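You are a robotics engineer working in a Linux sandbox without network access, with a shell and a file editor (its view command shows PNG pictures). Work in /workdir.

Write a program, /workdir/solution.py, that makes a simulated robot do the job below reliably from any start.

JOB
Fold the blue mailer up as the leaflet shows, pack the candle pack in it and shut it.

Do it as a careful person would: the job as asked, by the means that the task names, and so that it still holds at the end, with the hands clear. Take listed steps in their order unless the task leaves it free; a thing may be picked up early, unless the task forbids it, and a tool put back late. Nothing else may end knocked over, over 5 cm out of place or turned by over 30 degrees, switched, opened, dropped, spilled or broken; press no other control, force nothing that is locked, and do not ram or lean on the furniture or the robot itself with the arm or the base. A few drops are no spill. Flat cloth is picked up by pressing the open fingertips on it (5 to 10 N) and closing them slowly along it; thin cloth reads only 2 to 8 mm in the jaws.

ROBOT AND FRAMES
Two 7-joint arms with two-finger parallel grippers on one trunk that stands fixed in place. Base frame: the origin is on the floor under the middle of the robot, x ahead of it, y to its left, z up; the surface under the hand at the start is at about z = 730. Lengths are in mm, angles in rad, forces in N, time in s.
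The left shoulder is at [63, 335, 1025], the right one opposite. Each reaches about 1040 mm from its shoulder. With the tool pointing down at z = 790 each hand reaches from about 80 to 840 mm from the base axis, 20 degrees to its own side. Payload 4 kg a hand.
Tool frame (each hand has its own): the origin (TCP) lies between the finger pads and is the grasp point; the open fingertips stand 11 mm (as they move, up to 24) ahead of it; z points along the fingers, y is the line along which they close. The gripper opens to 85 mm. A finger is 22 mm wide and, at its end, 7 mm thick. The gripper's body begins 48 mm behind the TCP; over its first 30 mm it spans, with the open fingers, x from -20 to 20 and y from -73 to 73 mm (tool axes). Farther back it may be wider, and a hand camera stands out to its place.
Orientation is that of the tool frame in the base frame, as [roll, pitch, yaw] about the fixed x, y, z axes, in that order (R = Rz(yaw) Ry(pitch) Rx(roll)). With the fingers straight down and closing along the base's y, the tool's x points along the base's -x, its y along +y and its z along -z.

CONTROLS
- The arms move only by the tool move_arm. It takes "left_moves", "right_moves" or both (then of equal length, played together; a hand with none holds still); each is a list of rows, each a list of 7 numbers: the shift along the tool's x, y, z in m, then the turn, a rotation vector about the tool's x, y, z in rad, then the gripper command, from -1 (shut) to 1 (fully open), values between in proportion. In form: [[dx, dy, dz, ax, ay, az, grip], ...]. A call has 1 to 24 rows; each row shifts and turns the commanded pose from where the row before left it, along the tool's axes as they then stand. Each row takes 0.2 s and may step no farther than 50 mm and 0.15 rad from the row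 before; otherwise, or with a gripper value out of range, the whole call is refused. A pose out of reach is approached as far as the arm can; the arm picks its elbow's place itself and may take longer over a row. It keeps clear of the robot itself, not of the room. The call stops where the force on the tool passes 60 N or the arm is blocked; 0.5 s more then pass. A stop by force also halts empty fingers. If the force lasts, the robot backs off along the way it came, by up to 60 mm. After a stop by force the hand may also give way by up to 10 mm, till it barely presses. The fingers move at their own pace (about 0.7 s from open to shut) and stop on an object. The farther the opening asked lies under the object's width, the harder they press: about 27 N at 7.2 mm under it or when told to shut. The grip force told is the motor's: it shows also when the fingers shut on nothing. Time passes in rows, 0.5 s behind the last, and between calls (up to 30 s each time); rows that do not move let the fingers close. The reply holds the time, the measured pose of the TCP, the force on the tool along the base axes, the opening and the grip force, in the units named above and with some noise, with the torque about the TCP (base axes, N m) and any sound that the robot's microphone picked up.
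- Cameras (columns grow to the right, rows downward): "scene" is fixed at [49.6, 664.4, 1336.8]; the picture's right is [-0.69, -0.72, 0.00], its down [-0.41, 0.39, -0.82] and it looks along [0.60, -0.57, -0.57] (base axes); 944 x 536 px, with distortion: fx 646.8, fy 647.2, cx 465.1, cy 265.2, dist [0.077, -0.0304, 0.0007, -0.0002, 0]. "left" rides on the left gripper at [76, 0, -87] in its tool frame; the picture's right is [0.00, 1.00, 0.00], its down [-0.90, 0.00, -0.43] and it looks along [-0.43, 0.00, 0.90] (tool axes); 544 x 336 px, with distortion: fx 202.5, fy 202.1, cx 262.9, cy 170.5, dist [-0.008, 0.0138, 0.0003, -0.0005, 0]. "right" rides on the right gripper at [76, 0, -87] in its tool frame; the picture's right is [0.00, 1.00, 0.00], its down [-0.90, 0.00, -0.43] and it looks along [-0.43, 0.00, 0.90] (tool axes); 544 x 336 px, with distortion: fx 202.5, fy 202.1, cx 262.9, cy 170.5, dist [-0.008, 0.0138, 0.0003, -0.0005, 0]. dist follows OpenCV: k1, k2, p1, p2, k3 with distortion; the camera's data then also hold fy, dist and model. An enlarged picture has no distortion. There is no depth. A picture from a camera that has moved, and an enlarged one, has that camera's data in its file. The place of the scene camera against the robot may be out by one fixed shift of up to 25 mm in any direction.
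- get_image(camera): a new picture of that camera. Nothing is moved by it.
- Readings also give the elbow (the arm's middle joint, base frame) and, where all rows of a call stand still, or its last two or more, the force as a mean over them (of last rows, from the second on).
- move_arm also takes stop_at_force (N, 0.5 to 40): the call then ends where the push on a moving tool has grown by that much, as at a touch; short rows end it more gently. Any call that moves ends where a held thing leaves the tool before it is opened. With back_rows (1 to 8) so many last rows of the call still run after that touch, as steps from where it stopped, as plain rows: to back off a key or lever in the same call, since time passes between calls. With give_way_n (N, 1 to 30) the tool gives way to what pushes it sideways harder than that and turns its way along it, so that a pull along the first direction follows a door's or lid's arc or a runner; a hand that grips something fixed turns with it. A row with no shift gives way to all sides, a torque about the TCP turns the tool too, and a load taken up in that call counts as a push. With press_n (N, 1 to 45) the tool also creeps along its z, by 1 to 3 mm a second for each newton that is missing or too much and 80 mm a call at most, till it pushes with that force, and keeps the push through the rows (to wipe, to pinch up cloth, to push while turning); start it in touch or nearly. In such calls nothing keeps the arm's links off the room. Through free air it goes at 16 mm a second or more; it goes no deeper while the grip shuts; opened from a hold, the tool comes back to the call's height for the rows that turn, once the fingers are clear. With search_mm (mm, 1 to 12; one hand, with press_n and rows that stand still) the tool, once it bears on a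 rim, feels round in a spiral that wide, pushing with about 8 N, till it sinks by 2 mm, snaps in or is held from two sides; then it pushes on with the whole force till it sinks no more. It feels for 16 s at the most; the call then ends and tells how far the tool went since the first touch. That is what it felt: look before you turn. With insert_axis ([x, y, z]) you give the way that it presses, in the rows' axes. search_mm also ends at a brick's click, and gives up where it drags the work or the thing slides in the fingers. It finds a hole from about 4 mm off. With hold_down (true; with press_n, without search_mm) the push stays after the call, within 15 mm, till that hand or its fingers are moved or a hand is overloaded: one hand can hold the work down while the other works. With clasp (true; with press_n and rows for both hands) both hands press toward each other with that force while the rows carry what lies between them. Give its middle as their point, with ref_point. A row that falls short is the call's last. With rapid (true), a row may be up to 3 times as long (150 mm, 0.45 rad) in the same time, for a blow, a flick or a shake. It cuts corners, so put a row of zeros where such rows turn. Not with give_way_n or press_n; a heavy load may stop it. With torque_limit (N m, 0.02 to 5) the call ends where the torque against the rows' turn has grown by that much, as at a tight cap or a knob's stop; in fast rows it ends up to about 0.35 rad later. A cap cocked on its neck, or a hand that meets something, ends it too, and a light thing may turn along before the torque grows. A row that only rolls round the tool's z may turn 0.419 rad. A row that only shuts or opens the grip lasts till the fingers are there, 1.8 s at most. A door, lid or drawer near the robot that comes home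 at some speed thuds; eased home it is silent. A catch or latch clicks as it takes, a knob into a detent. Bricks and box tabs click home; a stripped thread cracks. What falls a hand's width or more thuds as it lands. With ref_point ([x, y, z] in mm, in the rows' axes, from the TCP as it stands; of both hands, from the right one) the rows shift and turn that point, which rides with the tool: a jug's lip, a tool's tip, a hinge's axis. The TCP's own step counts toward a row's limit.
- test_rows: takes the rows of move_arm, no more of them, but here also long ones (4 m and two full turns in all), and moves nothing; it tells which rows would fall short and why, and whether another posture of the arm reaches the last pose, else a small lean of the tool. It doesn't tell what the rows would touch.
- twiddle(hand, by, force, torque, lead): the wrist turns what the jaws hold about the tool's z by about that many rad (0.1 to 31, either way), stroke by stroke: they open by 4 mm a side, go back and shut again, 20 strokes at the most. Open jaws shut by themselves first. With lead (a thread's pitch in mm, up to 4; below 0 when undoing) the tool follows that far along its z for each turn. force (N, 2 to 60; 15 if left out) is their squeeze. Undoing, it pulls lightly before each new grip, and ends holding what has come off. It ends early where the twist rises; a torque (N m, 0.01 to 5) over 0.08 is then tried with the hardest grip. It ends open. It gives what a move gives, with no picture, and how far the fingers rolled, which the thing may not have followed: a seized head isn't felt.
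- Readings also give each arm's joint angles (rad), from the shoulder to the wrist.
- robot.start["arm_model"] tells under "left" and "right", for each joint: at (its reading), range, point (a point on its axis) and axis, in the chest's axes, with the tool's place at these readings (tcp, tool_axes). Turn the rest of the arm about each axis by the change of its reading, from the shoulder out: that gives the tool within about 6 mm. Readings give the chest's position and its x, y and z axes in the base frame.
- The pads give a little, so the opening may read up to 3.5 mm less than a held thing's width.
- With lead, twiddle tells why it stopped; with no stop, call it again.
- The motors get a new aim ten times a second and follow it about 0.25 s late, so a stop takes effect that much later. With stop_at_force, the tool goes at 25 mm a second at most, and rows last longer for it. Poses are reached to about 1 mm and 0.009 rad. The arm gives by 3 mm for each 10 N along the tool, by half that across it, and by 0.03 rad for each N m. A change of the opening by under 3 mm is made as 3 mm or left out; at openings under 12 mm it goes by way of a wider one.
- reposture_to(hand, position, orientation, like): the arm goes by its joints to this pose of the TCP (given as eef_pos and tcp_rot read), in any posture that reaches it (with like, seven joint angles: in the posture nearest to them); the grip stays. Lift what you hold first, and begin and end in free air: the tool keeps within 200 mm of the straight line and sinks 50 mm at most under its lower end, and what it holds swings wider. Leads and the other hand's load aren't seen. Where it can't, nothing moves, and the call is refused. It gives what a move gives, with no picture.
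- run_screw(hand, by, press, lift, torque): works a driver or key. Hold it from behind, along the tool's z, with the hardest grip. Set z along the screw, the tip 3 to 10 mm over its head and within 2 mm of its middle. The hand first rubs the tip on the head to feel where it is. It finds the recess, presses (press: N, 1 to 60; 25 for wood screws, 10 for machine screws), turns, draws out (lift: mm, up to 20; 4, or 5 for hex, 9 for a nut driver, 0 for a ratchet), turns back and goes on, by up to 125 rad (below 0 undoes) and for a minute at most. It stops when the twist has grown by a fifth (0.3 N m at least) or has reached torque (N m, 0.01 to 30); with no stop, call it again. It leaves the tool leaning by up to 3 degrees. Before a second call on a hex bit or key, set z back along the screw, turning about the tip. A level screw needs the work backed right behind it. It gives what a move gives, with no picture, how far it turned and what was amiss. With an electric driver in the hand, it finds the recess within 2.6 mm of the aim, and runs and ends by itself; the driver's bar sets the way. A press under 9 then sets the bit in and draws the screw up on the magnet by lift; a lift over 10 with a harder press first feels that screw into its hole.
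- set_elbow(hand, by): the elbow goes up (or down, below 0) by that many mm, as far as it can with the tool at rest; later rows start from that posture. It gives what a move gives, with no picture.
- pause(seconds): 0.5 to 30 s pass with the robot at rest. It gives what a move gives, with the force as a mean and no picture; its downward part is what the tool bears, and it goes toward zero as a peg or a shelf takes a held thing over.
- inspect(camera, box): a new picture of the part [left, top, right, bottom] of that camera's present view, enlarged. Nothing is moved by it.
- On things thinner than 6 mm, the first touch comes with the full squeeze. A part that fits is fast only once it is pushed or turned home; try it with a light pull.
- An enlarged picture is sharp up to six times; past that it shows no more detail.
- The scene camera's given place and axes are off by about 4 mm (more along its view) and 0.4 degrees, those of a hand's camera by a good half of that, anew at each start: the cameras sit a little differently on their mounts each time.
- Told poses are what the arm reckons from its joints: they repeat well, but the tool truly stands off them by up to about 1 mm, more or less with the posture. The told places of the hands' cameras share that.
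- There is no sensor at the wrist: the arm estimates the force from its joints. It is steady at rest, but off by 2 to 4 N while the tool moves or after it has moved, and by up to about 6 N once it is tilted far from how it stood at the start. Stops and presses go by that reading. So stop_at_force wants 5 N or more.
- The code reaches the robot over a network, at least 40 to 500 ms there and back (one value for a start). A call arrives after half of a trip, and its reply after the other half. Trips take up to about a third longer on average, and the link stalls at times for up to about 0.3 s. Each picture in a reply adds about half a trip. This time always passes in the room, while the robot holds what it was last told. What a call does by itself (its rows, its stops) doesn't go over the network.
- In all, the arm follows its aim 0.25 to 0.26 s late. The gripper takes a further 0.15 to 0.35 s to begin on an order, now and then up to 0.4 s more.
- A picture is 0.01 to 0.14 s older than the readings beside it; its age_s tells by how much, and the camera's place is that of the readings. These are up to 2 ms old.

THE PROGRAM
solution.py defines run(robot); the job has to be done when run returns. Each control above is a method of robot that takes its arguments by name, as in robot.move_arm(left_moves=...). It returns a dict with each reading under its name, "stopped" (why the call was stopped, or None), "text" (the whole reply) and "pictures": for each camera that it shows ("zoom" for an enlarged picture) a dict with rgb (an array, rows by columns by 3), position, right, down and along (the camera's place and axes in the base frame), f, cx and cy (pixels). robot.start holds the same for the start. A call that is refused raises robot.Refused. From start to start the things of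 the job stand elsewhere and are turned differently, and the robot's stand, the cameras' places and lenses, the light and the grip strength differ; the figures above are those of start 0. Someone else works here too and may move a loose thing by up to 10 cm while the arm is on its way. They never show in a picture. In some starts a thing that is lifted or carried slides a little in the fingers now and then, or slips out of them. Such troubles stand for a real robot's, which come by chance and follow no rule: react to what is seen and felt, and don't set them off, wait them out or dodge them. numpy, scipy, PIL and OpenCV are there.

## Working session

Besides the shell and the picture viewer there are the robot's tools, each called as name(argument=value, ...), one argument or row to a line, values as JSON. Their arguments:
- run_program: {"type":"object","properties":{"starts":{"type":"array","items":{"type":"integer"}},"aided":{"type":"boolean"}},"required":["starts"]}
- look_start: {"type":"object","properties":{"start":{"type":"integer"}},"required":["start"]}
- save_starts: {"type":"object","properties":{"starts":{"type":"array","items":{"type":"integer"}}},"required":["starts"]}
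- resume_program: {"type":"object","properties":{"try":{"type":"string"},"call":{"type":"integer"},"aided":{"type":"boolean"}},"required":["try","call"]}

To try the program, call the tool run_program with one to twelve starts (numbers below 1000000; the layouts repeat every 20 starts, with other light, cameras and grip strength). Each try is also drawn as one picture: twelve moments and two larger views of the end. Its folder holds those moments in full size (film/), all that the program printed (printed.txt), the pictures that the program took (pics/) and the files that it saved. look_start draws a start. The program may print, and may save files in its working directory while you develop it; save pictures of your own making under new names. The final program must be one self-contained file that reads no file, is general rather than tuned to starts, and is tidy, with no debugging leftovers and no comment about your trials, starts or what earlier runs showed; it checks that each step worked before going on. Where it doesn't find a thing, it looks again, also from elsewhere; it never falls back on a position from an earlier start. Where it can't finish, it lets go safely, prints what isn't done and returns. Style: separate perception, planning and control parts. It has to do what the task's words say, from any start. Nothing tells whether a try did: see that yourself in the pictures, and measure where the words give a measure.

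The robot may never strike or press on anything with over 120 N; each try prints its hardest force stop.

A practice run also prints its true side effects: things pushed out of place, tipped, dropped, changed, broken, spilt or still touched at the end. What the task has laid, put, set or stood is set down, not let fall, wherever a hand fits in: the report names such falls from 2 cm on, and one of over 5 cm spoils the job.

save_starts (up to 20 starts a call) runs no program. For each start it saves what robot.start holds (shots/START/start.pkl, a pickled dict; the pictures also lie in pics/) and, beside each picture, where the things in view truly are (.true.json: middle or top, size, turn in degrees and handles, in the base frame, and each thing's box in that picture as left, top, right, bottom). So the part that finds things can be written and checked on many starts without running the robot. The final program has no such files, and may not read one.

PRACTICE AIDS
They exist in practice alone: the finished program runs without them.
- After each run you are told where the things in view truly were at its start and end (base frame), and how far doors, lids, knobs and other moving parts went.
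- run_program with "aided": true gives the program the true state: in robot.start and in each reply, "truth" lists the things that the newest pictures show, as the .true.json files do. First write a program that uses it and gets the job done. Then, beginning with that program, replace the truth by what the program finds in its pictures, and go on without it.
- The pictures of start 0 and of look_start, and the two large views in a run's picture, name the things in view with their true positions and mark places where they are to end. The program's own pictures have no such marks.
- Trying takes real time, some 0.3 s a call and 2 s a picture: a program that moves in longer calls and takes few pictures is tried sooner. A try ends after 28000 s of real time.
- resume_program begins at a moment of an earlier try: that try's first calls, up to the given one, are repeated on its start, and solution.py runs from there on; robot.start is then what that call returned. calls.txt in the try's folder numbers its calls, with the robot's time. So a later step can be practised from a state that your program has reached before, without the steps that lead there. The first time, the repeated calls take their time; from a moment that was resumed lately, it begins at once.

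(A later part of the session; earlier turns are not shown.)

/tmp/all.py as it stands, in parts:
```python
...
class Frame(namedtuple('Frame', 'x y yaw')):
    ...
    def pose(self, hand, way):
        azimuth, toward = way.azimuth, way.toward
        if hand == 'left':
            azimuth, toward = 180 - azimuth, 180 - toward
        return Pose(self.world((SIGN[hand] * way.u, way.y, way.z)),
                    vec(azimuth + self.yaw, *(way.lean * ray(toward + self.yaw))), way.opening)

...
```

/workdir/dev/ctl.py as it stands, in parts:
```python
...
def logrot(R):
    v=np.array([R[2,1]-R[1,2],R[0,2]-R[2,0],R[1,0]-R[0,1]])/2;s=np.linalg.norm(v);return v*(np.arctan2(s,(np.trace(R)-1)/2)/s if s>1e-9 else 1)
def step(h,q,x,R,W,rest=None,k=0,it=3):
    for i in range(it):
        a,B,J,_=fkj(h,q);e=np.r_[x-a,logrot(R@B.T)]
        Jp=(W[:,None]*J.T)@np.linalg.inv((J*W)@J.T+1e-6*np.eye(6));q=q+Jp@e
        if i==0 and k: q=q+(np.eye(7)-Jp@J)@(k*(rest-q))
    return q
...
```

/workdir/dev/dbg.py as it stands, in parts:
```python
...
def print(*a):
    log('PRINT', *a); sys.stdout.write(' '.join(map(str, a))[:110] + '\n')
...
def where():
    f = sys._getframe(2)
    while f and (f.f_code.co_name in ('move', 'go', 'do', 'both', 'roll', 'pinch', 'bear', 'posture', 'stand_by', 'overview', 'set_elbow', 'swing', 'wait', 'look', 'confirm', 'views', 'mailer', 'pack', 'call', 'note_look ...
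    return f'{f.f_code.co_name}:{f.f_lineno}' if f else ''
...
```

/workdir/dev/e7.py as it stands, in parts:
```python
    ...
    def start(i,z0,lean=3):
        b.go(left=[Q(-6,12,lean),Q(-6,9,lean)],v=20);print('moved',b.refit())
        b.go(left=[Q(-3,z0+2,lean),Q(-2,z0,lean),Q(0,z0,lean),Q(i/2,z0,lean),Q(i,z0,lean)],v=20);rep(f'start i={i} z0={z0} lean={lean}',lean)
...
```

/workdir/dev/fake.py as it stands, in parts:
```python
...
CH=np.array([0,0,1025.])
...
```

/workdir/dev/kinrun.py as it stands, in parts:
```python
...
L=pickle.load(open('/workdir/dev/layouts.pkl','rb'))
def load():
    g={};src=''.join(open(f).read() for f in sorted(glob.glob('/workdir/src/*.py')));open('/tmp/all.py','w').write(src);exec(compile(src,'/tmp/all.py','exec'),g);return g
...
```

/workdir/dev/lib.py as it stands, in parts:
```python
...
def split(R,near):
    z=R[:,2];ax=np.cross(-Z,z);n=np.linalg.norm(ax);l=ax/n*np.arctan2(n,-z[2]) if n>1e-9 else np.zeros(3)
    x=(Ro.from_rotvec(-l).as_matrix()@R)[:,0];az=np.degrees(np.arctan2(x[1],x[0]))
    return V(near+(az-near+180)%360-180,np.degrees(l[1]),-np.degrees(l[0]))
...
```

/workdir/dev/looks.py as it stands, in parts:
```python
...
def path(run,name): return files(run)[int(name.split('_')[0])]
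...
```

View /workdir/shots/74014/pics/000_scene.png

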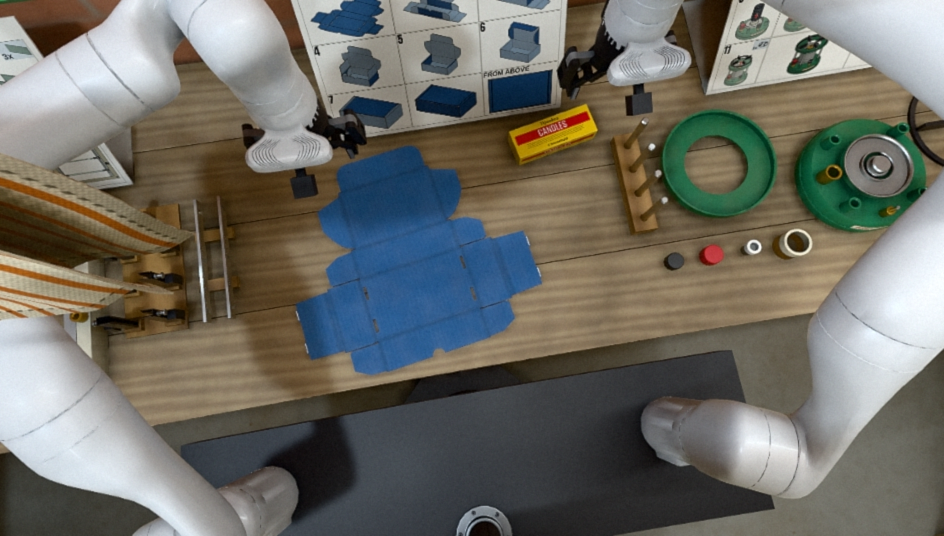

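save_starts(
  starts=[301,302,303,305,306,308,310,313,314,316,317,318,321,322,323,325,334,337,338,354],
)

```text
shots/301: start.pkl, pics/000_scene.true.json, pics/000_right.true.json, pics/000_left.true.json
shots/302: start.pkl, pics/000_scene.true.json, pics/000_right.true.json, pics/000_left.true.json
shots/303: start.pkl, pics/000_scene.true.json, pics/000_right.true.json, pics/000_left.true.json
shots/305: start.pkl, pics/000_scene.true.json, pics/000_right.true.json, pics/000_left.true.json
shots/306: start.pkl, pics/000_scene.true.json, pics/000_right.true.json, pics/000_left.true.json
shots/308: start.pkl, pics/000_scene.true.json, pics/000_right.true.json, pics/000_left.true.json
shots/310: start.pkl, pics/000_scene.true.json, pics/000_right.true.json, pics/000_left.true.json
shots/313: start.pkl, pics/000_scene.true.json, pics/000_right.true.json, pics/000_left.true.json
shots/314: start.pkl, pics/000_scene.true.json, pics/000_right.true.json, pics/000_left.true.json
shots/316: start.pkl, pics/000_scene.true.json, pics/000_right.true.json, pics/000_left.true.json
shots/317: start.pkl, pics/000_scene.true.json, pics/000_right.true.json, pics/000_left.true.json
shots/318: start.pkl, pics/000_scene.true.json, pics/000_right.true.json, pics/000_left.true.json
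shots/321: start.pkl, pics/000_scene.true.json, pics/000_right.true.json, pics/000_left.true.json
shots/322: start.pkl, pics/000_scene.true.json, pics/000_right.true.json, pics/000_left.true.json
shots/323: start.pkl, pics/000_scene.true.json, pics/000_right.true.json, pics/000_left.true.json
shots/325: start.pkl, pics/000_scene.true.json, pics/000_right.true.json, pics/000_left.true.json
shots/334: start.pkl, pics/000_scene.true.json, pics/000_right.true.json, pics/000_left.true.json
shots/337: start.pkl, pics/000_scene.true.json, pics/000_right.true.json, pics/000_left.true.json
shots/338: start.pkl, pics/000_scene.true.json, pics/000_right.true.json, pics/000_left.true.json
shots/354: start.pkl, pics/000_scene.true.json, pics/000_right.true.json, pics/000_left.true.json
```

save_starts(
  starts=[341,342,343,345,346,348,350,353,374,356,357,358,361,362,363,365,394,377,378,414],
)

```text
shots/341: start.pkl, pics/000_scene.true.json, pics/000_right.true.json, pics/000_left.true.json
shots/342: start.pkl, pics/000_scene.true.json, pics/000_right.true.json, pics/000_left.true.json
shots/343: start.pkl, pics/000_scene.true.json, pics/000_right.true.json, pics/000_left.true.json
shots/345: start.pkl, pics/000_scene.true.json, pics/000_right.true.json, pics/000_left.true.json
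shots/346: start.pkl, pics/000_scene.true.json, pics/000_right.true.json, pics/000_left.true.json
shots/348: start.pkl, pics/000_scene.true.json, pics/000_right.true.json, pics/000_left.true.json
shots/350: start.pkl, pics/000_scene.true.json, pics/000_right.true.json, pics/000_left.true.json
shots/353: start.pkl, pics/000_scene.true.json, pics/000_right.true.json, pics/000_left.true.json
shots/374: start.pkl, pics/000_scene.true.json, pics/000_right.true.json, pics/000_left.true.json
shots/356: start.pkl, pics/000_scene.true.json, pics/000_right.true.json, pics/000_left.true.json
shots/357: start.pkl, pics/000_scene.true.json, pics/000_right.true.json, pics/000_left.true.json
shots/358: start.pkl, pics/000_scene.true.json, pics/000_right.true.json, pics/000_left.true.json
shots/361: start.pkl, pics/000_scene.true.json, pics/000_right.true.json, pics/000_left.true.json
shots/362: start.pkl, pics/000_scene.true.json, pics/000_right.true.json, pics/000_left.true.json
shots/363: start.pkl, pics/000_scene.true.json, pics/000_right.true.json, pics/000_left.true.json
shots/365: start.pkl, pics/000_scene.true.json, pics/000_right.true.json, pics/000_left.true.json
shots/394: start.pkl, pics/000_scene.true.json, pics/000_right.true.json, pics/000_left.true.json
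shots/377: start.pkl, pics/000_scene.true.json, pics/000_right.true.json, pics/000_left.true.json
shots/378: start.pkl, pics/000_scene.true.json, pics/000_right.true.json, pics/000_left.true.json
shots/414: start.pkl, pics/000_scene.true.json, pics/000_right.true.json, pics/000_left.true.json
```

save_starts(
  starts=[381,382,383,385,434,454,474,494,401,402,405,398,418,421,422,425,397,300,307,312],
)

```text
shots/381: start.pkl, pics/000_scene.true.json, pics/000_right.true.json, pics/000_left.true.json
shots/382: start.pkl, pics/000_scene.true.json, pics/000_right.true.json, pics/000_left.true.json
shots/383: start.pkl, pics/000_scene.true.json, pics/000_right.true.json, pics/000_left.true.json
shots/385: start.pkl, pics/000_scene.true.json, pics/000_right.true.json, pics/000_left.true.json
shots/434: start.pkl, pics/000_scene.true.json, pics/000_right.true.json, pics/000_left.true.json
shots/454: start.pkl, pics/000_scene.true.json, pics/000_right.true.json, pics/000_left.true.json
shots/474: start.pkl, pics/000_scene.true.json, pics/000_right.true.json, pics/000_left.true.json
shots/494: start.pkl, pics/000_scene.true.json, pics/000_right.true.json, pics/000_left.true.json
shots/401: start.pkl, pics/000_scene.true.json, pics/000_right.true.json, pics/000_left.true.json
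shots/402: start.pkl, pics/000_scene.true.json, pics/000_right.true.json, pics/000_left.true.json
shots/405: start.pkl, pics/000_scene.true.json, pics/000_right.true.json, pics/000_left.true.json
shots/398: start.pkl, pics/000_scene.true.json, pics/000_right.true.json, pics/000_left.true.json
shots/418: start.pkl, pics/000_scene.true.json, pics/000_right.true.json, pics/000_left.true.json
shots/421: start.pkl, pics/000_scene.true.json, pics/000_right.true.json, pics/000_left.true.json
shots/422: start.pkl, pics/000_scene.true.json, pics/000_right.true.json, pics/000_left.true.json
shots/425: start.pkl, pics/000_scene.true.json, pics/000_right.true.json, pics/000_left.true.json
shots/397: start.pkl, pics/000_scene.true.json, pics/000_right.true.json, pics/000_left.true.json
shots/300: start.pkl, pics/000_scene.true.json, pics/000_right.true.json, pics/000_left.true.json
shots/307: start.pkl, pics/000_scene.true.json, pics/000_right.true.json, pics/000_left.true.json
shots/312: start.pkl, pics/000_scene.true.json, pics/000_right.true.json, pics/000_left.true.json
```

```bash
cd /workdir && cat > dev/open1.py <<'E'
"""clearance of the opening move from the towel, for every saved start posture"""
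import sys,glob; sys.path.insert(0,'/workdir/dev')
from kinrun import *
g=load()
def starts():
    out={}
    for f in glob.glob('/workdir/shots/*/start.pkl'):
        n=int(f.split('/')[-2]); s=pickle.load(open(f,'rb')); out[n]={h:np.array(s[h+'_joint angles']) for h in('left','right')}
    return dict(sorted(out.items(),key=lambda t:(t[0]%20,t[0])))
def body(h,q):
    x,R,_,P=fkj(h,q);x=x*1000+CH;P=P*1000+CH
    return np.vstack([np.linspace(P[1],P[3],14),np.linspace(P[3],P[5],11),np.linspace(P[5],x-90*R[:,2],8)])
def towel(q,n,h='left'):
    lx,ly=L[n%20][2];C=body(h,q)
    lo,hi=np.array([lx-135-15,ly+624,1345]),np.array([lx-135+15,ly+811,2000])
    d=np.maximum(lo-C,C-hi); return (np.where((d>0).any(1),np.linalg.norm(np.maximum(d,0),axis=1),d.max(1))-46).min()
def solve(h,pose,like):
    R=g['tool_axes'](pose.turn);p=(pose.tip-R[:,2]*g['tip_ahead'](pose.opening)-CH)/1000
    def f(q):
        x,B,_,_=fkj(h,q);return np.r_[1000*(x-p),300*logrot(B@R.T),.5*(q-like)]
    return least_squares(f,like).x
def work(h,pose): return solve(h,pose,np.radians([-42,74,-105,104,57,79,g['SIGN'][h]*pose.turn[0]-60]))
if __name__=='__main__':
    goal=work('left',g['MIDDLE_OF_REACH'].pose('left',g['HIGH_VIEW']));print(np.degrees(goal))
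    for n,q in starts().items():
        q0=q['left'];c=[towel(q0+(goal-q0)*k,n) for k in np.linspace(0,1,40)]
        print(n,n%20,np.degrees(q0),fkj('left',q0)[0]*1000+CH,'start %.0f min %.0f'%(c[0],min(c)),'<<<' if min(c)<0 else '','| R',np.degrees(q['right'][:3]) if q['right'][1]<.15 or q['right'][2]>0 else '')
E
python3 dev/open1.py
```

```text
[ -58.   73. -116.  107.   49.   83.   31.]
0 0 [  33.   33.   50.   85.  -26.   74. -161.] [549. 303. 974.] start 106 min 16  | R 
300 0 [122. -36.  74. 108.  35.  84. 125.] [ 372.  271. 1032.] start 23 min -20 <<< | R 
1 1 [  49.   28.   53.   87.  -23.   77. -174.] [ 502.  208. 1013.] start 71 min 11  | R 
301 1 [  51.   27.   58.   81.  -23.   85. -174.] [ 500.  213. 1060.] start 70 min 11  | R 
321 1 [ -58.    8.  -14.  107.    2.   65. -137.] [ 300.  571. 1000.] start -16 min -36 <<< | R 
341 1 [ 16.  12. -23. 105.   5.  64. 140.] [354. 124. 990.] start 29 min -61 <<< | R 
361 1 [  55.   33.   68.   93.  -31.   76. -162.] [494. 229. 984.] start 90 min 44  | R 
381 1 [  55.   34.   62.   84.  -30.   80. -171.] [ 512.  180. 1003.] start 112 min 46  | R 
401 1 [  53.   35.   58.   88.  -30.   74. -171.] [512. 180. 970.] start 112 min 46  | R 
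421 1 [  46.   37.   66.   87.  -34.   78. -157.] [531. 265. 980.] start 85 min 46  | R 
2 2 [ 37.  19.  -7.  95.   3.  66. 135.] [373.  44. 983.] start 58 min -56 <<< | R [18. 28. 61.]
302 2 [ 51.  22.   8.  90.  -3.  68. 138.] [377.  10. 987.] start 90 min -52 <<< | R [29. 27. 52.]
322 2 [ 28.  32. -16.  80.   9.  69. 135.] [460.  16. 963.] start 14 min -53 <<< | R [29. 21. 58.]
342 2 [ 44.  21.  -1.  88.   0.  71. 135.] [ 376.   13. 1009.] start 76 min -53 <<< | R [36. 26. 76.]
362 2 [ 51.  23.   8.  91.  -4.  66. 138.] [377.   3. 972.] start 93 min -50 <<< | R [-1. 34. 36.]
382 2 [ 39.  23.   9.  76.  -4.  81. 150.] [ 455.   68. 1053.] start 41 min -52 <<< | R [21. 33. 52.]
402 2 [ 46.  23.  -1.  85.   0.  72. 133.] [ 376.   -5. 1007.] start 81 min -53 <<< | R [26. 20. 55.]
422 2 [ 43.  20.  -3.  85.   1.  76. 134.] [ 377.   15. 1035.] start 73 min -56 <<< | R [42. 32. 81.]
3 3 [  3.  11. -35. 106.   7.  65. 139.] [349. 140. 999.] start 53 min -43 <<< | R 
303 3 [  53.   34.   60.   89.  -30.   75. -169.] [507. 196. 979.] start 94 min 16  | R 
323 3 [  8.   8. -29.  99.   4.  74. 142.] [ 350.  138. 1048.] start 62 min -49 <<< | R 
343 3 [  3.   8. -33. 104.   5.  69. 142.] [ 346.  150. 1021.] start 56 min -43 <<< | R 
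363 3 [  6.   5. -27. 102.   2.  74. 147.] [ 341.  161. 1051.] start 59 min -44 <<< | R 
383 3 [ 26.  18.  -4.  84.   1.  78. 151.] [ 443.  120. 1053.] start 48 min -55 <<< | R 
4 4 [  55.   30.   67.   79.  -28.   89. -170.] [ 503.  205. 1065.] start 74 min -3 <<< | R 
24 4 [  7.   6. -28.  97.   3.  78. 145.] [ 346.  150. 1069.] start 91 min -19 <<< | R 
44 4 [  2.   6. -31. 107.   3.  68. 146.] [ 338.  165. 1018.] start 84 min -7 <<< | R 
64 4 [ 24.   0.  -3. 108.   0.  72. 153.] [ 325.  191. 1038.] start 75 min -9 <<< | R 
84 4 [ 34.  12.  13.  88.  -3.  80. 160.] [ 428.  168. 1072.] start 60 min -25 <<< | R 
104 4 [  2.  10. -36. 107.   6.  66. 141.] [ 345.  148. 1002.] start 86 min -7 <<< | R 
124 4 [  5.   4. -28. 100.   2.  77. 147.] [ 339.  162. 1062.] start 87 min -16 <<< | R 
5 5 [  6.  19. -21. 105.   8.  57. 149.] [422. 182. 942.] start -35 min -47 <<< | R 
305 5 [  6.  11. -32. 107.   7.  63. 140.] [348. 141. 987.] start 16 min -44 <<< | R 
325 5 [ 35.  10.  -1.  99.   0.  71. 144.] [ 358.  113. 1027.] start 41 min -54 <<< | R 
345 5 [ 31.  15.  -9. 100.   3.  65. 139.] [367.  85. 991.] start 45 min -55 <<< | R 
365 5 [ 22.  14. -20.  97.   5.  70. 137.] [ 365.   90. 1018.] start 36 min -53 <<< | R 
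385 5 [ 21.  12. -19.  98.   4.  72. 139.] [ 361.  107. 1030.] start 34 min -51 <<< | R 
405 5 [ 12.   9. -28.  93.   4.  79. 140.] [ 357.  120. 1072.] start 28 min -54 <<< | R 
425 5 [ 22.  14. -19.  97.   5.  70. 137.] [ 364.   91. 1021.] start 36 min -52 <<< | R 
6 6 [ 12.   1. -16. 112.   0.  67. 152.] [ 323.  193. 1013.] start 93 min -40 <<< | R 
306 6 [  28.   33.   41.   82.  -22.   72. -166.] [562. 292. 967.] start 70 min -1 <<< | R 
346 6 [  33.   33.   49.   78.  -25.   80. -165.] [ 559.  284. 1005.] start 81 min 7  | R 
7 7 [  33.   35.   70.   92.  -33.   77. -138.] [503. 404. 986.] start 49 min 40  | R 
307 7 [ 68. -11.  40. 121.   8.  68. 149.] [ 282.  250. 1009.] start 201 min 28  | R 
8 8 [  26.   36.   56.   91.  -32.   70. -144.] [534. 391. 942.] start 84 min 31  | R 
308 8 [  27.   29.   43.   91.  -21.   69. -159.] [526. 340. 963.] start 82 min 5  | R 
348 8 [  29.   31.   44.   84.  -22.   74. -163.] [545. 311. 989.] start 104 min 14  | R 
9 9 [ 85. -11.  52. 112.   9.  75. 144.] [ 304.  222. 1048.] start 137 min -16 <<< | R 
10 10 [  4.   5. -29.  98.   2.  78. 146.] [ 342.  156. 1072.] start 49 min -24 <<< | R 
310 10 [ 11.  11. -28. 102.   6.  68. 139.] [ 355.  125. 1011.] start 57 min -13 <<< | R 
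350 10 [  8.  10. -31.  98.   5.  73. 140.] [ 354.  128. 1042.] start 57 min -19 <<< | R 
11 11 [ -8.  21. -24.  93.   9.  68. 162.] [479. 256. 994.] start 58 min -14 <<< | R 
41011 11 [ 64.  -7.  36. 114.   4.  72. 151.] [ 301.  224. 1035.] start 143 min -21 <<< | R 
12 12 [-36.  30. -62. 100.  28.  68. 146.] [460. 289. 966.] start -4 min -11 <<< | R 
312 12 [  57.   28.   76.   92.  -28.   82. -159.] [ 472.  268. 1036.] start 114 min 28  | R 
13 13 [  27.   49.   78.   79.  -47.   88. -133.] [569. 422. 974.] start 87 min 70  | R 
313 13 [  8.   5. -23. 112.   2.  64. 148.] [331. 179. 996.] start 94 min -39 <<< | R 
353 13 [ 24.  -2.  -3. 105.  -0.  77. 153.] [ 319.  198. 1066.] start 92 min -44 <<< | R 
14 14 [ -45.   22.   -8.   79.    3.   79. -143.] [ 419.  626. 1044.] start 9 min 7  | R [29. 35. 53.]
314 14 [ 48.  34.  46.  84. 155. -73.   0.] [521. 154. 967.] start 54 min 3  | R 
334 14 [ -48.   24.  -13.   83.    5.   73. -145.] [ 419.  626. 1012.] start 17 min 16  | R 
354 14 [ -43.   22.   -5.   76.    2.   82. -142.] [ 418.  628. 1062.] start 6 min 3  | R 
374 14 [ -45.    5.   -5.  100.    0.   74. -141.] [ 322.  546. 1050.] start -3 min -30 <<< | R 
394 14 [ -50.   23.  -15.   80.    6.   78. -146.] [ 419.  626. 1037.] start 20 min 19  | R 
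414 14 [  55.   36.   61.   78.  -31.   83. -175.] [ 523.  147. 1011.] start 81 min 27  | R 
434 14 [  54.   35.   59.   80.  -30.   81. -175.] [ 521.  154. 1004.] start 74 min 22  | R 
454 14 [  54.   38.   57.   83.  -32.   77. -175.] [524. 143. 969.] start 82 min 31  | R 
474 14 [-12.  50. -62.  67.  43.  85. 137.] [598. 188. 965.] start 44 min 44  | R 
494 14 [ -45.   23.   -8.   83.    3.   73. -143.] [ 419.  627. 1012.] start 10 min 9  | R 
74014 14 [162. -55.  94.  82.  55.  91. 117.] [525. 141. 974.] start 70 min -57 <<< | R 
15 15 [  50.   28.   58.   93.  -24.   73. -169.] [490. 235. 993.] start 89 min 11  | R 
35 15 [-36.  53. -73.  71.  50.  88. 152.] [596. 382. 969.] start 18 min 18  | R 
55 15 [-14.  16. -43.  99.  12.  69. 148.] [ 413.  203. 1012.] start 83 min 16  | R 
75 15 [ 21.   0.  -6. 107.   0.  74. 152.] [ 325.  189. 1047.] start 144 min 30  | R 
95 15 [-14.  14. -40. 103.  10.  66. 151.] [405. 219. 996.] start 79 min 23  | R 
115 15 [-22.  23. -57. 104.  22.  64. 138.] [412. 202. 969.] start 66 min 24  | R 
135 15 [-48.  30. -96.  97.  30.  87. 130.] [ 386.  250. 1069.] start 41 min -23 <<< | R 
155 15 [ 17.  19.   5.  81.  -2.  80. 168.] [ 496.  221. 1055.] start 68 min 7  | R 
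175 15 [-45.  49. -83.  88.  49.  86. 141.] [515. 359. 978.] start 4 min 4  | R 
16 16 [-146.  -51.  -75.   85.  -51.  104. -118.] [ 479.  406. 1048.] start 55 min -60 <<< | R 
316 16 [  36.   38.   58.   89.  -33.   72. -153.] [543. 311. 941.] start 91 min 33  | R 
356 16 [-143.  -54.  -76.   90.  127. -102.   61.] [ 482.  382. 1014.] start 73 min -60 <<< | R 
17 17 [-126.  -50.  -76.   80.  -51.  108. -142.] [ 487.  240. 1071.] start 97 min -61 <<< | R 
317 17 [  3.   2. -25. 114.   1.  63. 152.] [320. 198. 995.] start 47 min -35 <<< | R 
337 17 [ -6.   7. -37. 117.   5.  58. 147.] [325. 190. 966.] start 45 min -31 <<< | R 
357 17 [  1.   5. -31. 107.   3.  69. 147.] [ 334.  172. 1023.] start 55 min -40 <<< | R 
377 17 [  6.   6. -28. 102.   3.  73. 145.] [ 343.  154. 1043.] start 59 min -46 <<< | R 
397 17 [-42.  32. -79. 114.  36.  64. 127.] [383. 254. 942.] start -17 min -17 <<< | R 
18 18 [ -55.   24.   -4.   87.    2.   69. -128.] [342. 701. 987.] start -9 min -30 <<< | R 
318 18 [  44.   31.   64.   79.  -27.   87. -162.] [ 523.  275. 1055.] start 103 min 44  | R 
338 18 [-126.  -41.  -83.   96.  -41.   90. -134.] [ 440.  320. 1025.] start 88 min -60 <<< | R 
358 18 [ 52.  25.  63.  85. 158. -83.  11.] [ 485.  245. 1055.] start 100 min 35  | R 
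378 18 [  35.   39.   70.   87.  -37.   80. -143.] [537. 365. 981.] start 97 min 66  | R 
398 18 [ 19.   1.  -9. 105.   0.  75. 152.] [ 328.  184. 1053.] start 73 min -58 <<< | R 
418 18 [-128.  -48.  -74.   92.  -47.  101. -130.] [ 449.  306. 1044.] start 108 min -60 <<< | R 
19 19 [  14.   37.   49.   85.  -29.   71. -141.] [547. 454. 943.] start 26 min 3  | R 
```

```bash
cd /workdir && cat > dev/open2.py <<'E'
import sys; sys.path.insert(0,'/workdir/dev')
from open1 import *
SH=np.array([63,335.])
def cart(q,tip,n,out):
    x,R,_,_=fkj('left',q);goal=(np.array(tip)+[0,0,11]-CH)/1000
    k=int(np.linalg.norm(goal-x)/.015)+1
    for i in range(1,k+1): q=step('left',q,x+(goal-x)*i/k,R,np.ones(7),it=2);out.append(q)
    return q
def trial(n,q,radius,z,az):
    out=[q];x=fkj('left',q)[0]*1000+CH;d=x[:2]-SH;d/=np.linalg.norm(d)
    q=cart(q,(*(SH+d*radius),z),n,out);m=len(out)
    q=cart(q,(*(SH+radius*g['ray'](az)),z),n,out)
    c=[towel(p,n) for p in out];Q=np.degrees(out)
    return c[0],min(c[:m]),min(c[m-1:]),np.degrees(q),np.abs(Q).max(0),fkj('left',q)[3][3]*1000+CH
if __name__=='__main__':
  for n,q in starts().items():
    c0,c1,c2,q,m,el=trial(n,q['left'],*map(float,sys.argv[1:4]))
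    print(n,'start %.0f in %.0f round %.0f'%(c0,c1,c2),'<<<' if min(c1,c2)<min(c0,15)-3 else '',q,el,'LIMIT' if (m>[172,120,172,143,172,115,172]).any() else '',m if (m>[172,120,172,143,172,115,172]).any() else '')
E
python3 dev/open2.py 222 890 0
```

```text
0 start 106 in 83 round 119  [  56.    1.   60.  138.   -2.   42. -174.] [  76.  321. 1445.] LIMIT [ 58.  33.  60. 138.  26.  74. 178.]
300 start 23 in 23 round 95  [108. -42.  74. 138.  46.  65. 117.] [ 157.  591. 1341.]  
1 start 71 in 10 round 25 <<< [  62.    2.   66.  138.   -3.   42. -173.] [  76.  319. 1445.] LIMIT [ 71.  28.  66. 138.  23.  77. 191.]
301 start 70 in 6 round 25 <<< [  67.    2.   72.  138.   -3.   42. -173.] [  77.  316. 1445.] LIMIT [ 77.  27.  72. 138.  23.  85. 190.]
321 start -16 in -16 round 26  [ -35.    4.  -35.  135.    3.   42. -182.] [  76.  349. 1445.] LIMIT [ 59.   8.  35. 138.   3.  65. 182.]
341 start 29 in 29 round 25  [ -7.   2.  -6. 136.   0.  42. 181.] [  76.  338. 1445.] LIMIT [ 16.  12.  23. 137.   5.  64. 181.]
361 start 90 in 34 round 25  [  82.    7.   93.  138.  -11.   43. -161.] [  80.  271. 1441.]  
381 start 112 in 36 round 24  [  78.    4.   86.  138.   -6.   42. -167.] [  79.  295. 1444.] LIMIT [ 99.  34.  90. 138.  30.  80. 187.]
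401 start 112 in 34 round 25  [  77.    4.   85.  138.   -6.   42. -168.] [  78.  300. 1444.] LIMIT [ 92.  35.  85. 138.  30.  74. 191.]
421 start 85 in 19 round 24  [  81.    9.   94.  138.  -14.   44. -157.] [  84.  258. 1439.]  
2 start 58 in 58 round 62  [ 12.   2.  13. 136.  -1.  42. 182.] [  76.  332. 1445.] LIMIT [ 37.  19.  13. 139.   3.  66. 182.]
302 start 90 in 83 round 63  [ 28.   2.  31. 137.  -1.  42. 184.] [  76.  329. 1446.] LIMIT [ 51.  22.  31. 139.   3.  68. 184.]
322 start 14 in 14 round 63  [ -2.   2.  -0. 136.   0.  42. 181.] [  76.  336. 1445.] LIMIT [ 28.  32.  19. 138.   9.  69. 181.]
342 start 76 in 76 round 62  [ 19.   2.  21. 137.  -1.  42. 183.] [  76.  331. 1445.] LIMIT [ 44.  21.  21. 139.   1.  71. 183.]
362 start 93 in 86 round 63  [ 29.   2.  32. 137.  -1.  42. 184.] [  76.  329. 1446.] LIMIT [ 52.  23.  32. 140.   4.  66. 184.]
382 start 41 in 34 round 62  [ 22.   2.  25. 137.  -1.  42. 183.] [  76.  330. 1445.] LIMIT [ 41.  23.  25. 138.   4.  81. 183.]
402 start 81 in 81 round 63  [ 20.   2.  23. 137.  -1.  42. 183.] [  76.  330. 1445.] LIMIT [ 46.  23.  23. 139.   1.  72. 183.]
422 start 73 in 73 round 63  [ 17.   2.  20. 137.  -1.  41. 183.] [  75.  331. 1446.] LIMIT [ 43.  20.  20. 139.   1.  76. 183.]
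3 start 53 in 53 round 63  [-20.   3. -20. 136.   1.  42. 180.] [  76.  342. 1445.] LIMIT [ 20.  11.  35. 137.   7.  65. 180.]
303 start 94 in 49 round 62  [  78.    4.   86.  138.   -6.   42. -168.] [  78.  299. 1444.] LIMIT [ 93.  34.  86. 138.  30.  75. 189.]
323 start 62 in 62 round 62  [-14.   3. -13. 136.   1.  42. 180.] [  77.  340. 1445.] LIMIT [ 14.   8.  29. 137.   4.  74. 180.]
343 start 56 in 56 round 63  [-19.   3. -18. 136.   1.  42. 180.] [  75.  341. 1445.] LIMIT [ 19.   8.  33. 137.   5.  69. 180.]
363 start 59 in 59 round 63  [-13.   3. -12. 136.   1.  42. 180.] [  76.  339. 1445.] LIMIT [ 13.   5.  27. 137.   2.  74. 180.]
383 start 48 in 48 round 62  [  8.   2.  10. 136.  -0.  42. 182.] [  76.  333. 1445.] LIMIT [ 26.  18.  10. 137.   1.  78. 182.]
4 start 74 in 38 round 100  [  79.    4.   87.  138.   -6.   42. -167.] [  79.  294. 1444.] LIMIT [ 98.  30.  92. 138.  28.  89. 181.]
24 start 91 in 91 round 100  [-13.   3. -12. 136.   1.  42. 180.] [  76.  340. 1445.] LIMIT [ 13.   6.  28. 137.   3.  78. 180.]
44 start 84 in 84 round 100  [-18.   3. -17. 136.   1.  42. 180.] [  76.  341. 1445.] LIMIT [ 18.   6.  31. 137.   3.  68. 180.]
64 start 75 in 75 round 100  [  9.   2.  10. 136.  -0.  42. 182.] [  76.  333. 1445.] LIMIT [ 24.   2.  10. 137.   0.  72. 182.]
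84 start 60 in 56 round 100  [ 21.   2.  24. 137.  -1.  42. 183.] [  76.  330. 1446.] LIMIT [ 35.  12.  24. 138.   3.  80. 183.]
104 start 86 in 86 round 100  [-21.   3. -20. 136.   2.  42. 180.] [  76.  342. 1445.] LIMIT [ 21.  10.  36. 137.   6.  66. 180.]
124 start 87 in 87 round 100  [-14.   3. -13. 136.   1.  42. 181.] [  76.  340. 1445.] LIMIT [ 14.   4.  28. 137.   2.  77. 181.]
5 start -35 in -35 round 63  [-13.   3. -12. 136.   1.  42. 181.] [  76.  339. 1445.] LIMIT [ 13.  19.  23. 136.   8.  57. 181.]
305 start 16 in 16 round 62  [-17.   3. -16. 136.   1.  42. 180.] [  76.  341. 1445.] LIMIT [ 17.  11.  32. 137.   7.  63. 180.]
325 start 41 in 41 round 62  [ 14.   2.  17. 137.  -1.  42. 183.] [  76.  332. 1445.] LIMIT [ 35.  10.  17. 138.   1.  71. 183.]
345 start 45 in 45 round 63  [  8.   2.  10. 136.  -0.  42. 182.] [  76.  333. 1445.] LIMIT [ 31.  15.  10. 138.   3.  65. 182.]
365 start 36 in 36 round 63  [ -3.   2.  -1. 136.  -0.  42. 182.] [  76.  336. 1445.] LIMIT [ 22.  14.  20. 138.   5.  70. 182.]
385 start 34 in 34 round 63  [ -3.   2.  -1. 136.   0.  42. 181.] [  76.  336. 1445.] LIMIT [ 21.  12.  19. 138.   4.  72. 181.]
405 start 28 in 28 round 63  [-11.   3. -10. 136.   1.  42. 181.] [  76.  339. 1445.] LIMIT [ 12.   9.  28. 137.   4.  79. 181.]
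425 start 36 in 36 round 63  [ -2.   2.  -1. 136.  -0.  42. 182.] [  76.  336. 1445.] LIMIT [ 22.  14.  20. 138.   5.  70. 182.]
6 start 93 in 93 round 65  [ -4.   2.  -3. 136.   0.  42. 182.] [  76.  337. 1445.] LIMIT [ 12.   2.  16. 137.   1.  67. 182.]
306 start 70 in 32 round 66  [  45.    1.   48.  137.   -2.   42. -175.] [  76.  324. 1445.] LIMIT [ 48.  33.  48. 137.  22.  72. 180.]
346 start 81 in 36 round 66  [  54.    2.   59.  137.   -2.   42. -174.] [  77.  321. 1445.] LIMIT [ 58.  33.  59. 138.  25.  80. 181.]
7 start 49 in 46 round 160  [  80.   18.  100.  138.  -24.   48. -143.] [  97.  199. 1423.]  
307 start 201 in 201 round 175  [ 55.   2.  59. 137.  -2.  42. 185.] [  77.  320. 1445.] LIMIT [ 68.  11.  59. 138.   8.  68. 185.]
8 start 84 in 52 round 78  [  69.    2.   75.  138.   -3.   42. -172.] [  77.  314. 1445.] LIMIT [ 69.  36.  77. 138.  32.  70. 172.]
308 start 82 in 57 round 86  [  44.    1.   48.  137.   -2.   42. -175.] [  76.  325. 1445.] LIMIT [ 44.  29.  48. 137.  21.  69. 175.]
348 start 104 in 67 round 87  [  47.    1.   51.  137.   -2.   42. -175.] [  76.  324. 1445.] LIMIT [ 49.  31.  51. 137.  22.  74. 178.]
9 start 137 in 137 round 119  [ 71.   2.  76. 138.  -3.  42. 188.] [  77.  313. 1445.] LIMIT [ 85.  11.  76. 139.   9.  75. 188.]
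10 start 49 in 49 round 100  [-15.   3. -14. 136.   1.  42. 180.] [  76.  340. 1445.] LIMIT [ 15.   5.  29. 137.   2.  78. 180.]
310 start 57 in 57 round 100  [-12.   2. -11. 136.   1.  42. 181.] [  76.  339. 1445.] LIMIT [ 12.  11.  28. 137.   6.  68. 181.]
350 start 57 in 57 round 100  [-15.   3. -14. 136.   1.  42. 180.] [  76.  340. 1445.] LIMIT [ 15.  10.  31. 137.   5.  73. 180.]
11 start 58 in 58 round 117  [-22.   3. -21. 136.   1.  42. 180.] [  76.  343. 1445.] LIMIT [ 22.  21.  25. 136.   9.  68. 180.]
41011 start 143 in 143 round 118  [ 49.   1.  53. 137.  -2.  42. 185.] [  76.  323. 1445.] LIMIT [ 64.   7.  53. 138.   4.  72. 185.]
12 start -4 in -4 round 110  [-70.  14. -78. 135.  20.  44. 157.] [  84.  427. 1434.]  
312 start 114 in 92 round 123  [  81.   12.   96.  138.  -17.   45. -153.] [  87.  241. 1436.]  
13 start 87 in 37 round 72  [  72.   36.  109.  138.  -39.   62. -118.] [ 151.   94. 1362.]  
313 start 94 in 94 round 65  [-10.   2.  -9. 136.   1.  42. 180.] [  76.  338. 1445.] LIMIT [ 10.   5.  23. 137.   2.  64. 180.]
353 start 92 in 92 round 65  [  9.   2.  11. 136.  -1.  42. 182.] [  76.  333. 1445.] LIMIT [ 24.   3.  11. 137.   1.  77. 182.]
14 start 9 in -2 round 25 <<< [ -28.    3.  -27.  135.    2.   42. -181.] [  76.  345. 1445.] LIMIT [ 49.  22.  27. 137.   3.  79. 181.]
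314 start 54 in -6 round 25 <<< [ 60.   2.  64. 138. 178. -42.   6.] [  77.  319. 1445.] LIMIT [ 72.  34.  64. 138. 179.  73.  17.]
334 start 17 in 3 round 26 <<< [ -32.    4.  -32.  135.    3.   42. -182.] [  76.  347. 1445.] LIMIT [ 54.  24.  32. 137.   5.  73. 182.]
354 start 6 in -2 round 25 <<< [ -25.    3.  -24.  135.    2.   42. -181.] [  76.  344. 1445.] LIMIT [ 46.  22.  24. 137.   2.  82. 181.]
374 start -3 in -5 round 26  [ -25.    3.  -24.  136.    2.   42. -180.] [  76.  344. 1445.] LIMIT [ 46.   5.  24. 137.   2.  74. 180.]
394 start 20 in 2 round 26 <<< [ -34.    4.  -34.  135.    3.   42. -182.] [  76.  349. 1445.] LIMIT [ 56.  23.  34. 137.   6.  78. 182.]
414 start 81 in 8 round 26 <<< [  96.   -8.   94.  138.   12.   42. -191.] [  77.  382. 1442.] LIMIT [103.  36.  94. 139.  31.  83. 196.]
434 start 74 in 4 round 25 <<< [  79.    4.   87.  138.   -6.   42. -168.] [  78.  297. 1444.] LIMIT [ 97.  35.  89. 139.  30.  81. 195.]
454 start 82 in 11 round 24 <<< [  78.    4.   86.  138.   -6.   42. -168.] [  79.  296. 1444.] LIMIT [ 95.  38.  86. 138.  32.  77. 195.]
474 start 44 in -49 round 15 <<< [-71.  29. -93. 135.  38.  53. 133.] [ 114.  523. 1395.]  
494 start 10 in 2 round 25 <<< [ -28.    3.  -27.  135.    2.   42. -181.] [  76.  345. 1445.] LIMIT [ 49.  23.  27. 137.   3.  73. 181.]
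74014 start 70 in 6 round 10 <<< [115. -55.  67. 138.  50.  78. 104.] [ 212.  635. 1272.]  
15 start 89 in 81 round 139  [  68.    2.   74.  138.   -3.   42. -173.] [  77.  315. 1445.] LIMIT [ 76.  28.  74. 138.  24.  73. 187.]
35 start 18 in 14 round 137  [-70.  34. -95. 134.  41.  57. 128.] [ 128.  549. 1378.]  
55 start 83 in 83 round 138  [-36.   4. -36. 135.   4.  42. 178.] [  76.  350. 1445.] LIMIT [ 36.  16.  44. 136.  12.  69. 178.]
75 start 144 in 144 round 139  [  5.   2.   7. 136.  -0.  42. 182.] [  76.  334. 1445.] LIMIT [ 21.   2.   7. 137.   0.  74. 182.]
95 start 79 in 79 round 139  [-33.   4. -33. 135.   3.  42. 178.] [  76.  348. 1445.] LIMIT [ 33.  14.  40. 136.  10.  66. 178.]
115 start 66 in 66 round 138  [-61.   8. -64. 135.  11.  42. 170.] [  78.  381. 1442.]  
135 start 41 in 41 round 137  [-69.  36. -97. 134.  43.  59. 125.] [ 136.  562. 1368.]  
155 start 68 in 66 round 139  [  9.   2.  11. 136.  -1.  42. 182.] [  76.  333. 1445.] LIMIT [ 17.  19.  11. 137.   2.  80. 182.]
175 start 4 in 4 round 138  [-68.  39. -99. 135.  45.  62. 121.] [ 145.  577. 1355.]  
16 start 55 in 22 round 87  [-122.  -56.  -63.  135.  -48.   83.  -97.] [ 241.   26. 1253.]  
316 start 91 in 48 round 67  [  77.    4.   84.  138.   -5.   42. -169.] [  78.  300. 1444.]  
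356 start 73 in 41 round 89  [-122.  -56.  -63.  135.  132.  -83.   82.] [ 241.   26. 1254.]  
17 start 97 in 33 round 81  [-118.  -48.  -68.  135.  -46.   74. -105.] [ 202.   46. 1301.]  
317 start 47 in 47 round 62  [-13.   3. -12. 136.   1.  42. 181.] [  77.  340. 1445.] LIMIT [ 13.   3.  25. 137.   2.  63. 181.]
337 start 45 in 45 round 63  [-25.   3. -24. 135.   2.  42. 180.] [  76.  344. 1445.] LIMIT [ 25.   7.  37. 137.   5.  58. 180.]
357 start 55 in 55 round 62  [-18.   3. -17. 136.   1.  42. 180.] [  77.  341. 1445.] LIMIT [ 18.   5.  31. 137.   3.  69. 180.]
377 start 59 in 59 round 63  [-14.   3. -13. 136.   1.  42. 181.] [  76.  340. 1445.] LIMIT [ 14.   6.  28. 137.   3.  73. 181.]
397 start -17 in -17 round 56  [-71.  31. -94. 135.  39.  54. 132.] [ 117.  531. 1390.]  
18 start -9 in -11 round 28  [ -30.    3.  -30.  135.    3.   42. -181.] [  76.  347. 1445.] LIMIT [ 58.  24.  30. 139.   3.  69. 181.]
318 start 103 in 36 round 34  [  76.    3.   84.  138.   -5.   42. -169.] [  78.  302. 1445.] LIMIT [ 83.  31.  84. 138.  27.  87. 177.]
338 start 88 in 58 round 84  [-114.  -39.  -74.  135.  -42.   64. -115.] [ 160.   82. 1350.]  
358 start 100 in 40 round 32  [ 71.   2.  76. 138. 177. -42.   7.] [  77.  314. 1445.] LIMIT [ 78.  25.  76. 138. 178.  83.  11.]
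378 start 97 in 36 round 48  [  79.   20.  100.  138.  -26.   49. -140.] [ 101.  189. 1419.]  
398 start 73 in 73 round 29  [  3.   2.   5. 136.  -0.  42. 182.] [  76.  335. 1445.] LIMIT [ 19.   2.   9. 137.   1.  75. 182.]
418 start 108 in 62 round 91  [-119.  -49.  -68.  135.  -46.   75. -104.] [ 205.   43. 1297.]  
19 start 26 in 15 round 107  [  52.    2.   56.  138.   -2.   42. -175.] [  76.  322. 1445.] LIMIT [ 52.  37.  62. 138.  29.  71. 175.]
```

```bash
cd /workdir && cat > dev/open3.py <<'E'
import sys; sys.path.insert(0,'/workdir/dev')
from open1 import *
def unfolding(j):
    side=np.copysign(90,j[0])
    sh=[(side,j[1])]+[(90,-10),(-90,-10)]*int(side>0)
    return [(t,b,t,137,j[4],j[5]/4,j[6]/2) for t,b in sh]+[(-90,55,-90,137,40,30,0)]
unfolding=g.get('unfolding',unfolding)
if __name__=='__main__':
  worst={}
  for h in('left','right'):
    goal=work(h,g['MIDDLE_OF_REACH'].pose(h,g['HIGH_VIEW']))
    for n,q in starts().items():
        V=[q[h],*np.radians(unfolding(np.degrees(q[h]))),goal];C=[];D=[];S=[];Zs=[];Xs=[];Ys=[]
        for a,b in zip(V,V[1:]):
            Q=np.linspace(a,b,25);T=np.array([fkj(h,p)[0]*1000+CH for p in Q]);u=T[-1]-T[0]
            k=np.clip((T-T[0])@u/max(u@u,1),0,1);D.append(np.linalg.norm(T-T[0]-k[:,None]*u,axis=1).max());S.append(min(T[0,2],T[-1,2])-T[:,2].min());Zs.append(T[:,2].min());Xs.append(T[:,0].max());Ys.append(np.abs(T[:,1]).min())
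            C.append(min(towel(p,n,h) for p in Q))
        c0=towel(V[0],n,h);bad=min(C)<min(c0,15)-3 or max(D)>170 or max(S)>35 or min(Zs)<900 or max(Xs)>620
        if bad or (h=='right' and (q[h][1]<0 or q[h][5]<0)) or 'all' in sys.argv: print(h[0],n,np.degrees(q[h]),'start %.0f'%c0,np.array(C),'dev',np.array(D),'sink',np.array(S),'z %.0f x %.0f'%(min(Zs),max(Xs)))
        worst.setdefault(h,[]).append((min(C[1:]),max(D),max(S),min(Zs),max(Xs)))
    w=np.array(worst[h]);print(h,w.min(0),w.max(0))
E
python3 dev/open3.py
```

```text
l 321 [ -58.    8.  -14.  107.    2.   65. -137.] start -16 [-25.  41.  90.] dev [38.  8.  8.] sink [0. 0. 0.] z 905 x 420
l 322 [ 28.  32. -16.  80.   9.  69. 135.] start 14 [14. 60. 62. 77. 70.] dev [82.  6. 62.  6.  8.] sink [68.  1.  0.  0.  0.] z 884 x 477
l 5 [  6.  19. -21. 105.   8.  57. 149.] start -35 [-35.  60.  62.  77.  70.] dev [50.  3. 65.  5.  8.] sink [47.  2.  0.  0.  0.] z 895 x 440
l 405 [ 12.   9. -28.  93.   4.  79. 140.] start 28 [ 6. 60. 62. 77. 70.] dev [46.  1. 61.  7.  8.] sink [0. 1. 0. 0. 0.] z 905 x 420
l 13 [  27.   49.   78.   79.  -47.   88. -133.] start 87 [87. 61. 62. 78. 70.] dev [53. 16. 51. 32.  8.] sink [3. 0. 0. 0. 0.] z 900 x 569
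l 14 [ -45.   22.   -8.   79.    3.   79. -143.] start 9 [ 4. 52. 96.] dev [56.  8.  8.] sink [0. 0. 0.] z 905 x 445
l 354 [ -43.   22.   -5.   76.    2.   82. -142.] start 6 [ 1. 51. 96.] dev [59.  8.  8.] sink [0. 0. 0.] z 905 x 445
l 374 [ -45.    5.   -5.  100.    0.   74. -141.] start -3 [-38.  40.  96.] dev [36.  9.  8.] sink [0. 0. 0.] z 905 x 420
l 394 [ -50.   23.  -15.   80.    6.   78. -146.] start 20 [ 7. 53. 96.] dev [52.  7.  8.] sink [0. 0. 0.] z 905 x 445
l 16 [-146.  -51.  -75.   85.  -51.  104. -118.] start 55 [55. 78. 70.] dev [51. 24.  8.] sink [0. 0. 0.] z 888 x 489
l 356 [-143.  -54.  -76.   90.  127. -102.   61.] start 73 [73. 78. 70.] dev [ 44. 126.   8.] sink [0. 0. 0.] z 888 x 486
l 17 [-126.  -50.  -76.   80.  -51.  108. -142.] start 97 [95. 77. 70.] dev [54. 26.  8.] sink [0. 0. 0.] z 886 x 494
l 18 [ -55.   24.   -4.   87.    2.   69. -128.] start -9 [-19.  54.  88.] dev [69.  9.  8.] sink [20.  0.  0.] z 905 x 432
l 418 [-128.  -48.  -74.   92.  -47.  101. -130.] start 108 [108.  41.  88.] dev [35. 22.  8.] sink [0. 0. 0.] z 894 x 453
left [ 24.  14.   0. 884. 420.] [ 96. 126.  68. 905. 598.]
r 362 [  -1.   34.   36.   78.  -20.   75. -142.] start 555 [555. 587. 510.] dev [103.  17.  10.] sink [102.   0.   0.] z 875 x 541
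r 124 [  1.  33. -39.  72.  21.  81. 141.] start 418 [394. 447. 563. 563. 549.] dev [112.   7.  59.   6.  10.] sink [76.  0.  0.  0.  0.] z 887 x 527
r 307 [ 10.  36. -32.  67.  19.  82. 140.] start 507 [487. 588. 720. 720. 684.] dev [113.   7.  59.   5.  10.] sink [78.  0.  0.  0.  0.] z 886 x 536
r 308 [ 11.  35. -28.  70.  16.  79. 142.] start 499 [483. 502. 648. 648. 643.] dev [101.   7.  60.   5.  10.] sink [75.  0.  0.  0.  0.] z 885 x 535
r 9 [  4.  34. -35.  76.  19.  75. 142.] start 509 [494. 528. 659. 659. 639.] dev [106.   7.  60.   5.  10.] sink [91.  0.  0.  0.  0.] z 873 x 529
r 41011 [ 12.  36. -29.  70.  17.  78. 141.] start 471 [458. 518. 659. 659. 639.] dev [106.   7.  60.   5.  10.] sink [87.  0.  0.  0.  0.] z 876 x 536
r 313 [  0.  32. -35.  78.  19.  75. 144.] start 498 [459. 473. 599. 599. 598.] dev [100.   6.  60.   5.  10.] sink [79.  0.  0.  0.  0.] z 882 x 522
r 35 [  4.  36. -37.  77.  22.  74. 139.] start 442 [431. 501. 624. 624. 593.] dev [114.   7.  60.   6.  10.] sink [113.   0.   0.   0.   0.] z 857 x 530
r 95 [  9.  36. -30.  75.  18.  73. 141.] start 430 [423. 502. 624. 624. 593.] dev [105.   7.  61.   5.  10.] sink [102.   0.   0.   0.   0.] z 863 x 534
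r 115 [  7.  33. -31.  71.  17.  81. 143.] start 437 [419. 516. 624. 624. 593.] dev [102.   7.  60.   5.  10.] sink [65.  0.  0.  0.  0.] z 894 x 530
r 338 [  7.  37. -34.  75.  20.  74. 139.] start 481 [416. 426. 589. 589. 606.] dev [110.   7.  61.   6.  10.] sink [108.   0.   0.   0.   0.] z 860 x 534
r 398 [ 19.  28. -22.  86.  11.  68. 137.] start 413 [413. 475. 589. 589. 606.] dev [76.  5. 63.  5. 10.] sink [59.  1.  0.  0.  0.] z 891 x 466
r 418 [ 11.  36. -32.  67.  19.  82. 140.] start 462 [419. 429. 589. 589. 606.] dev [112.   7.  59.   5.  10.] sink [79.  0.  0.  0.  0.] z 885 x 536
right [345.  25.   0. 857. 430.] [659. 114. 113. 905. 577.]
```

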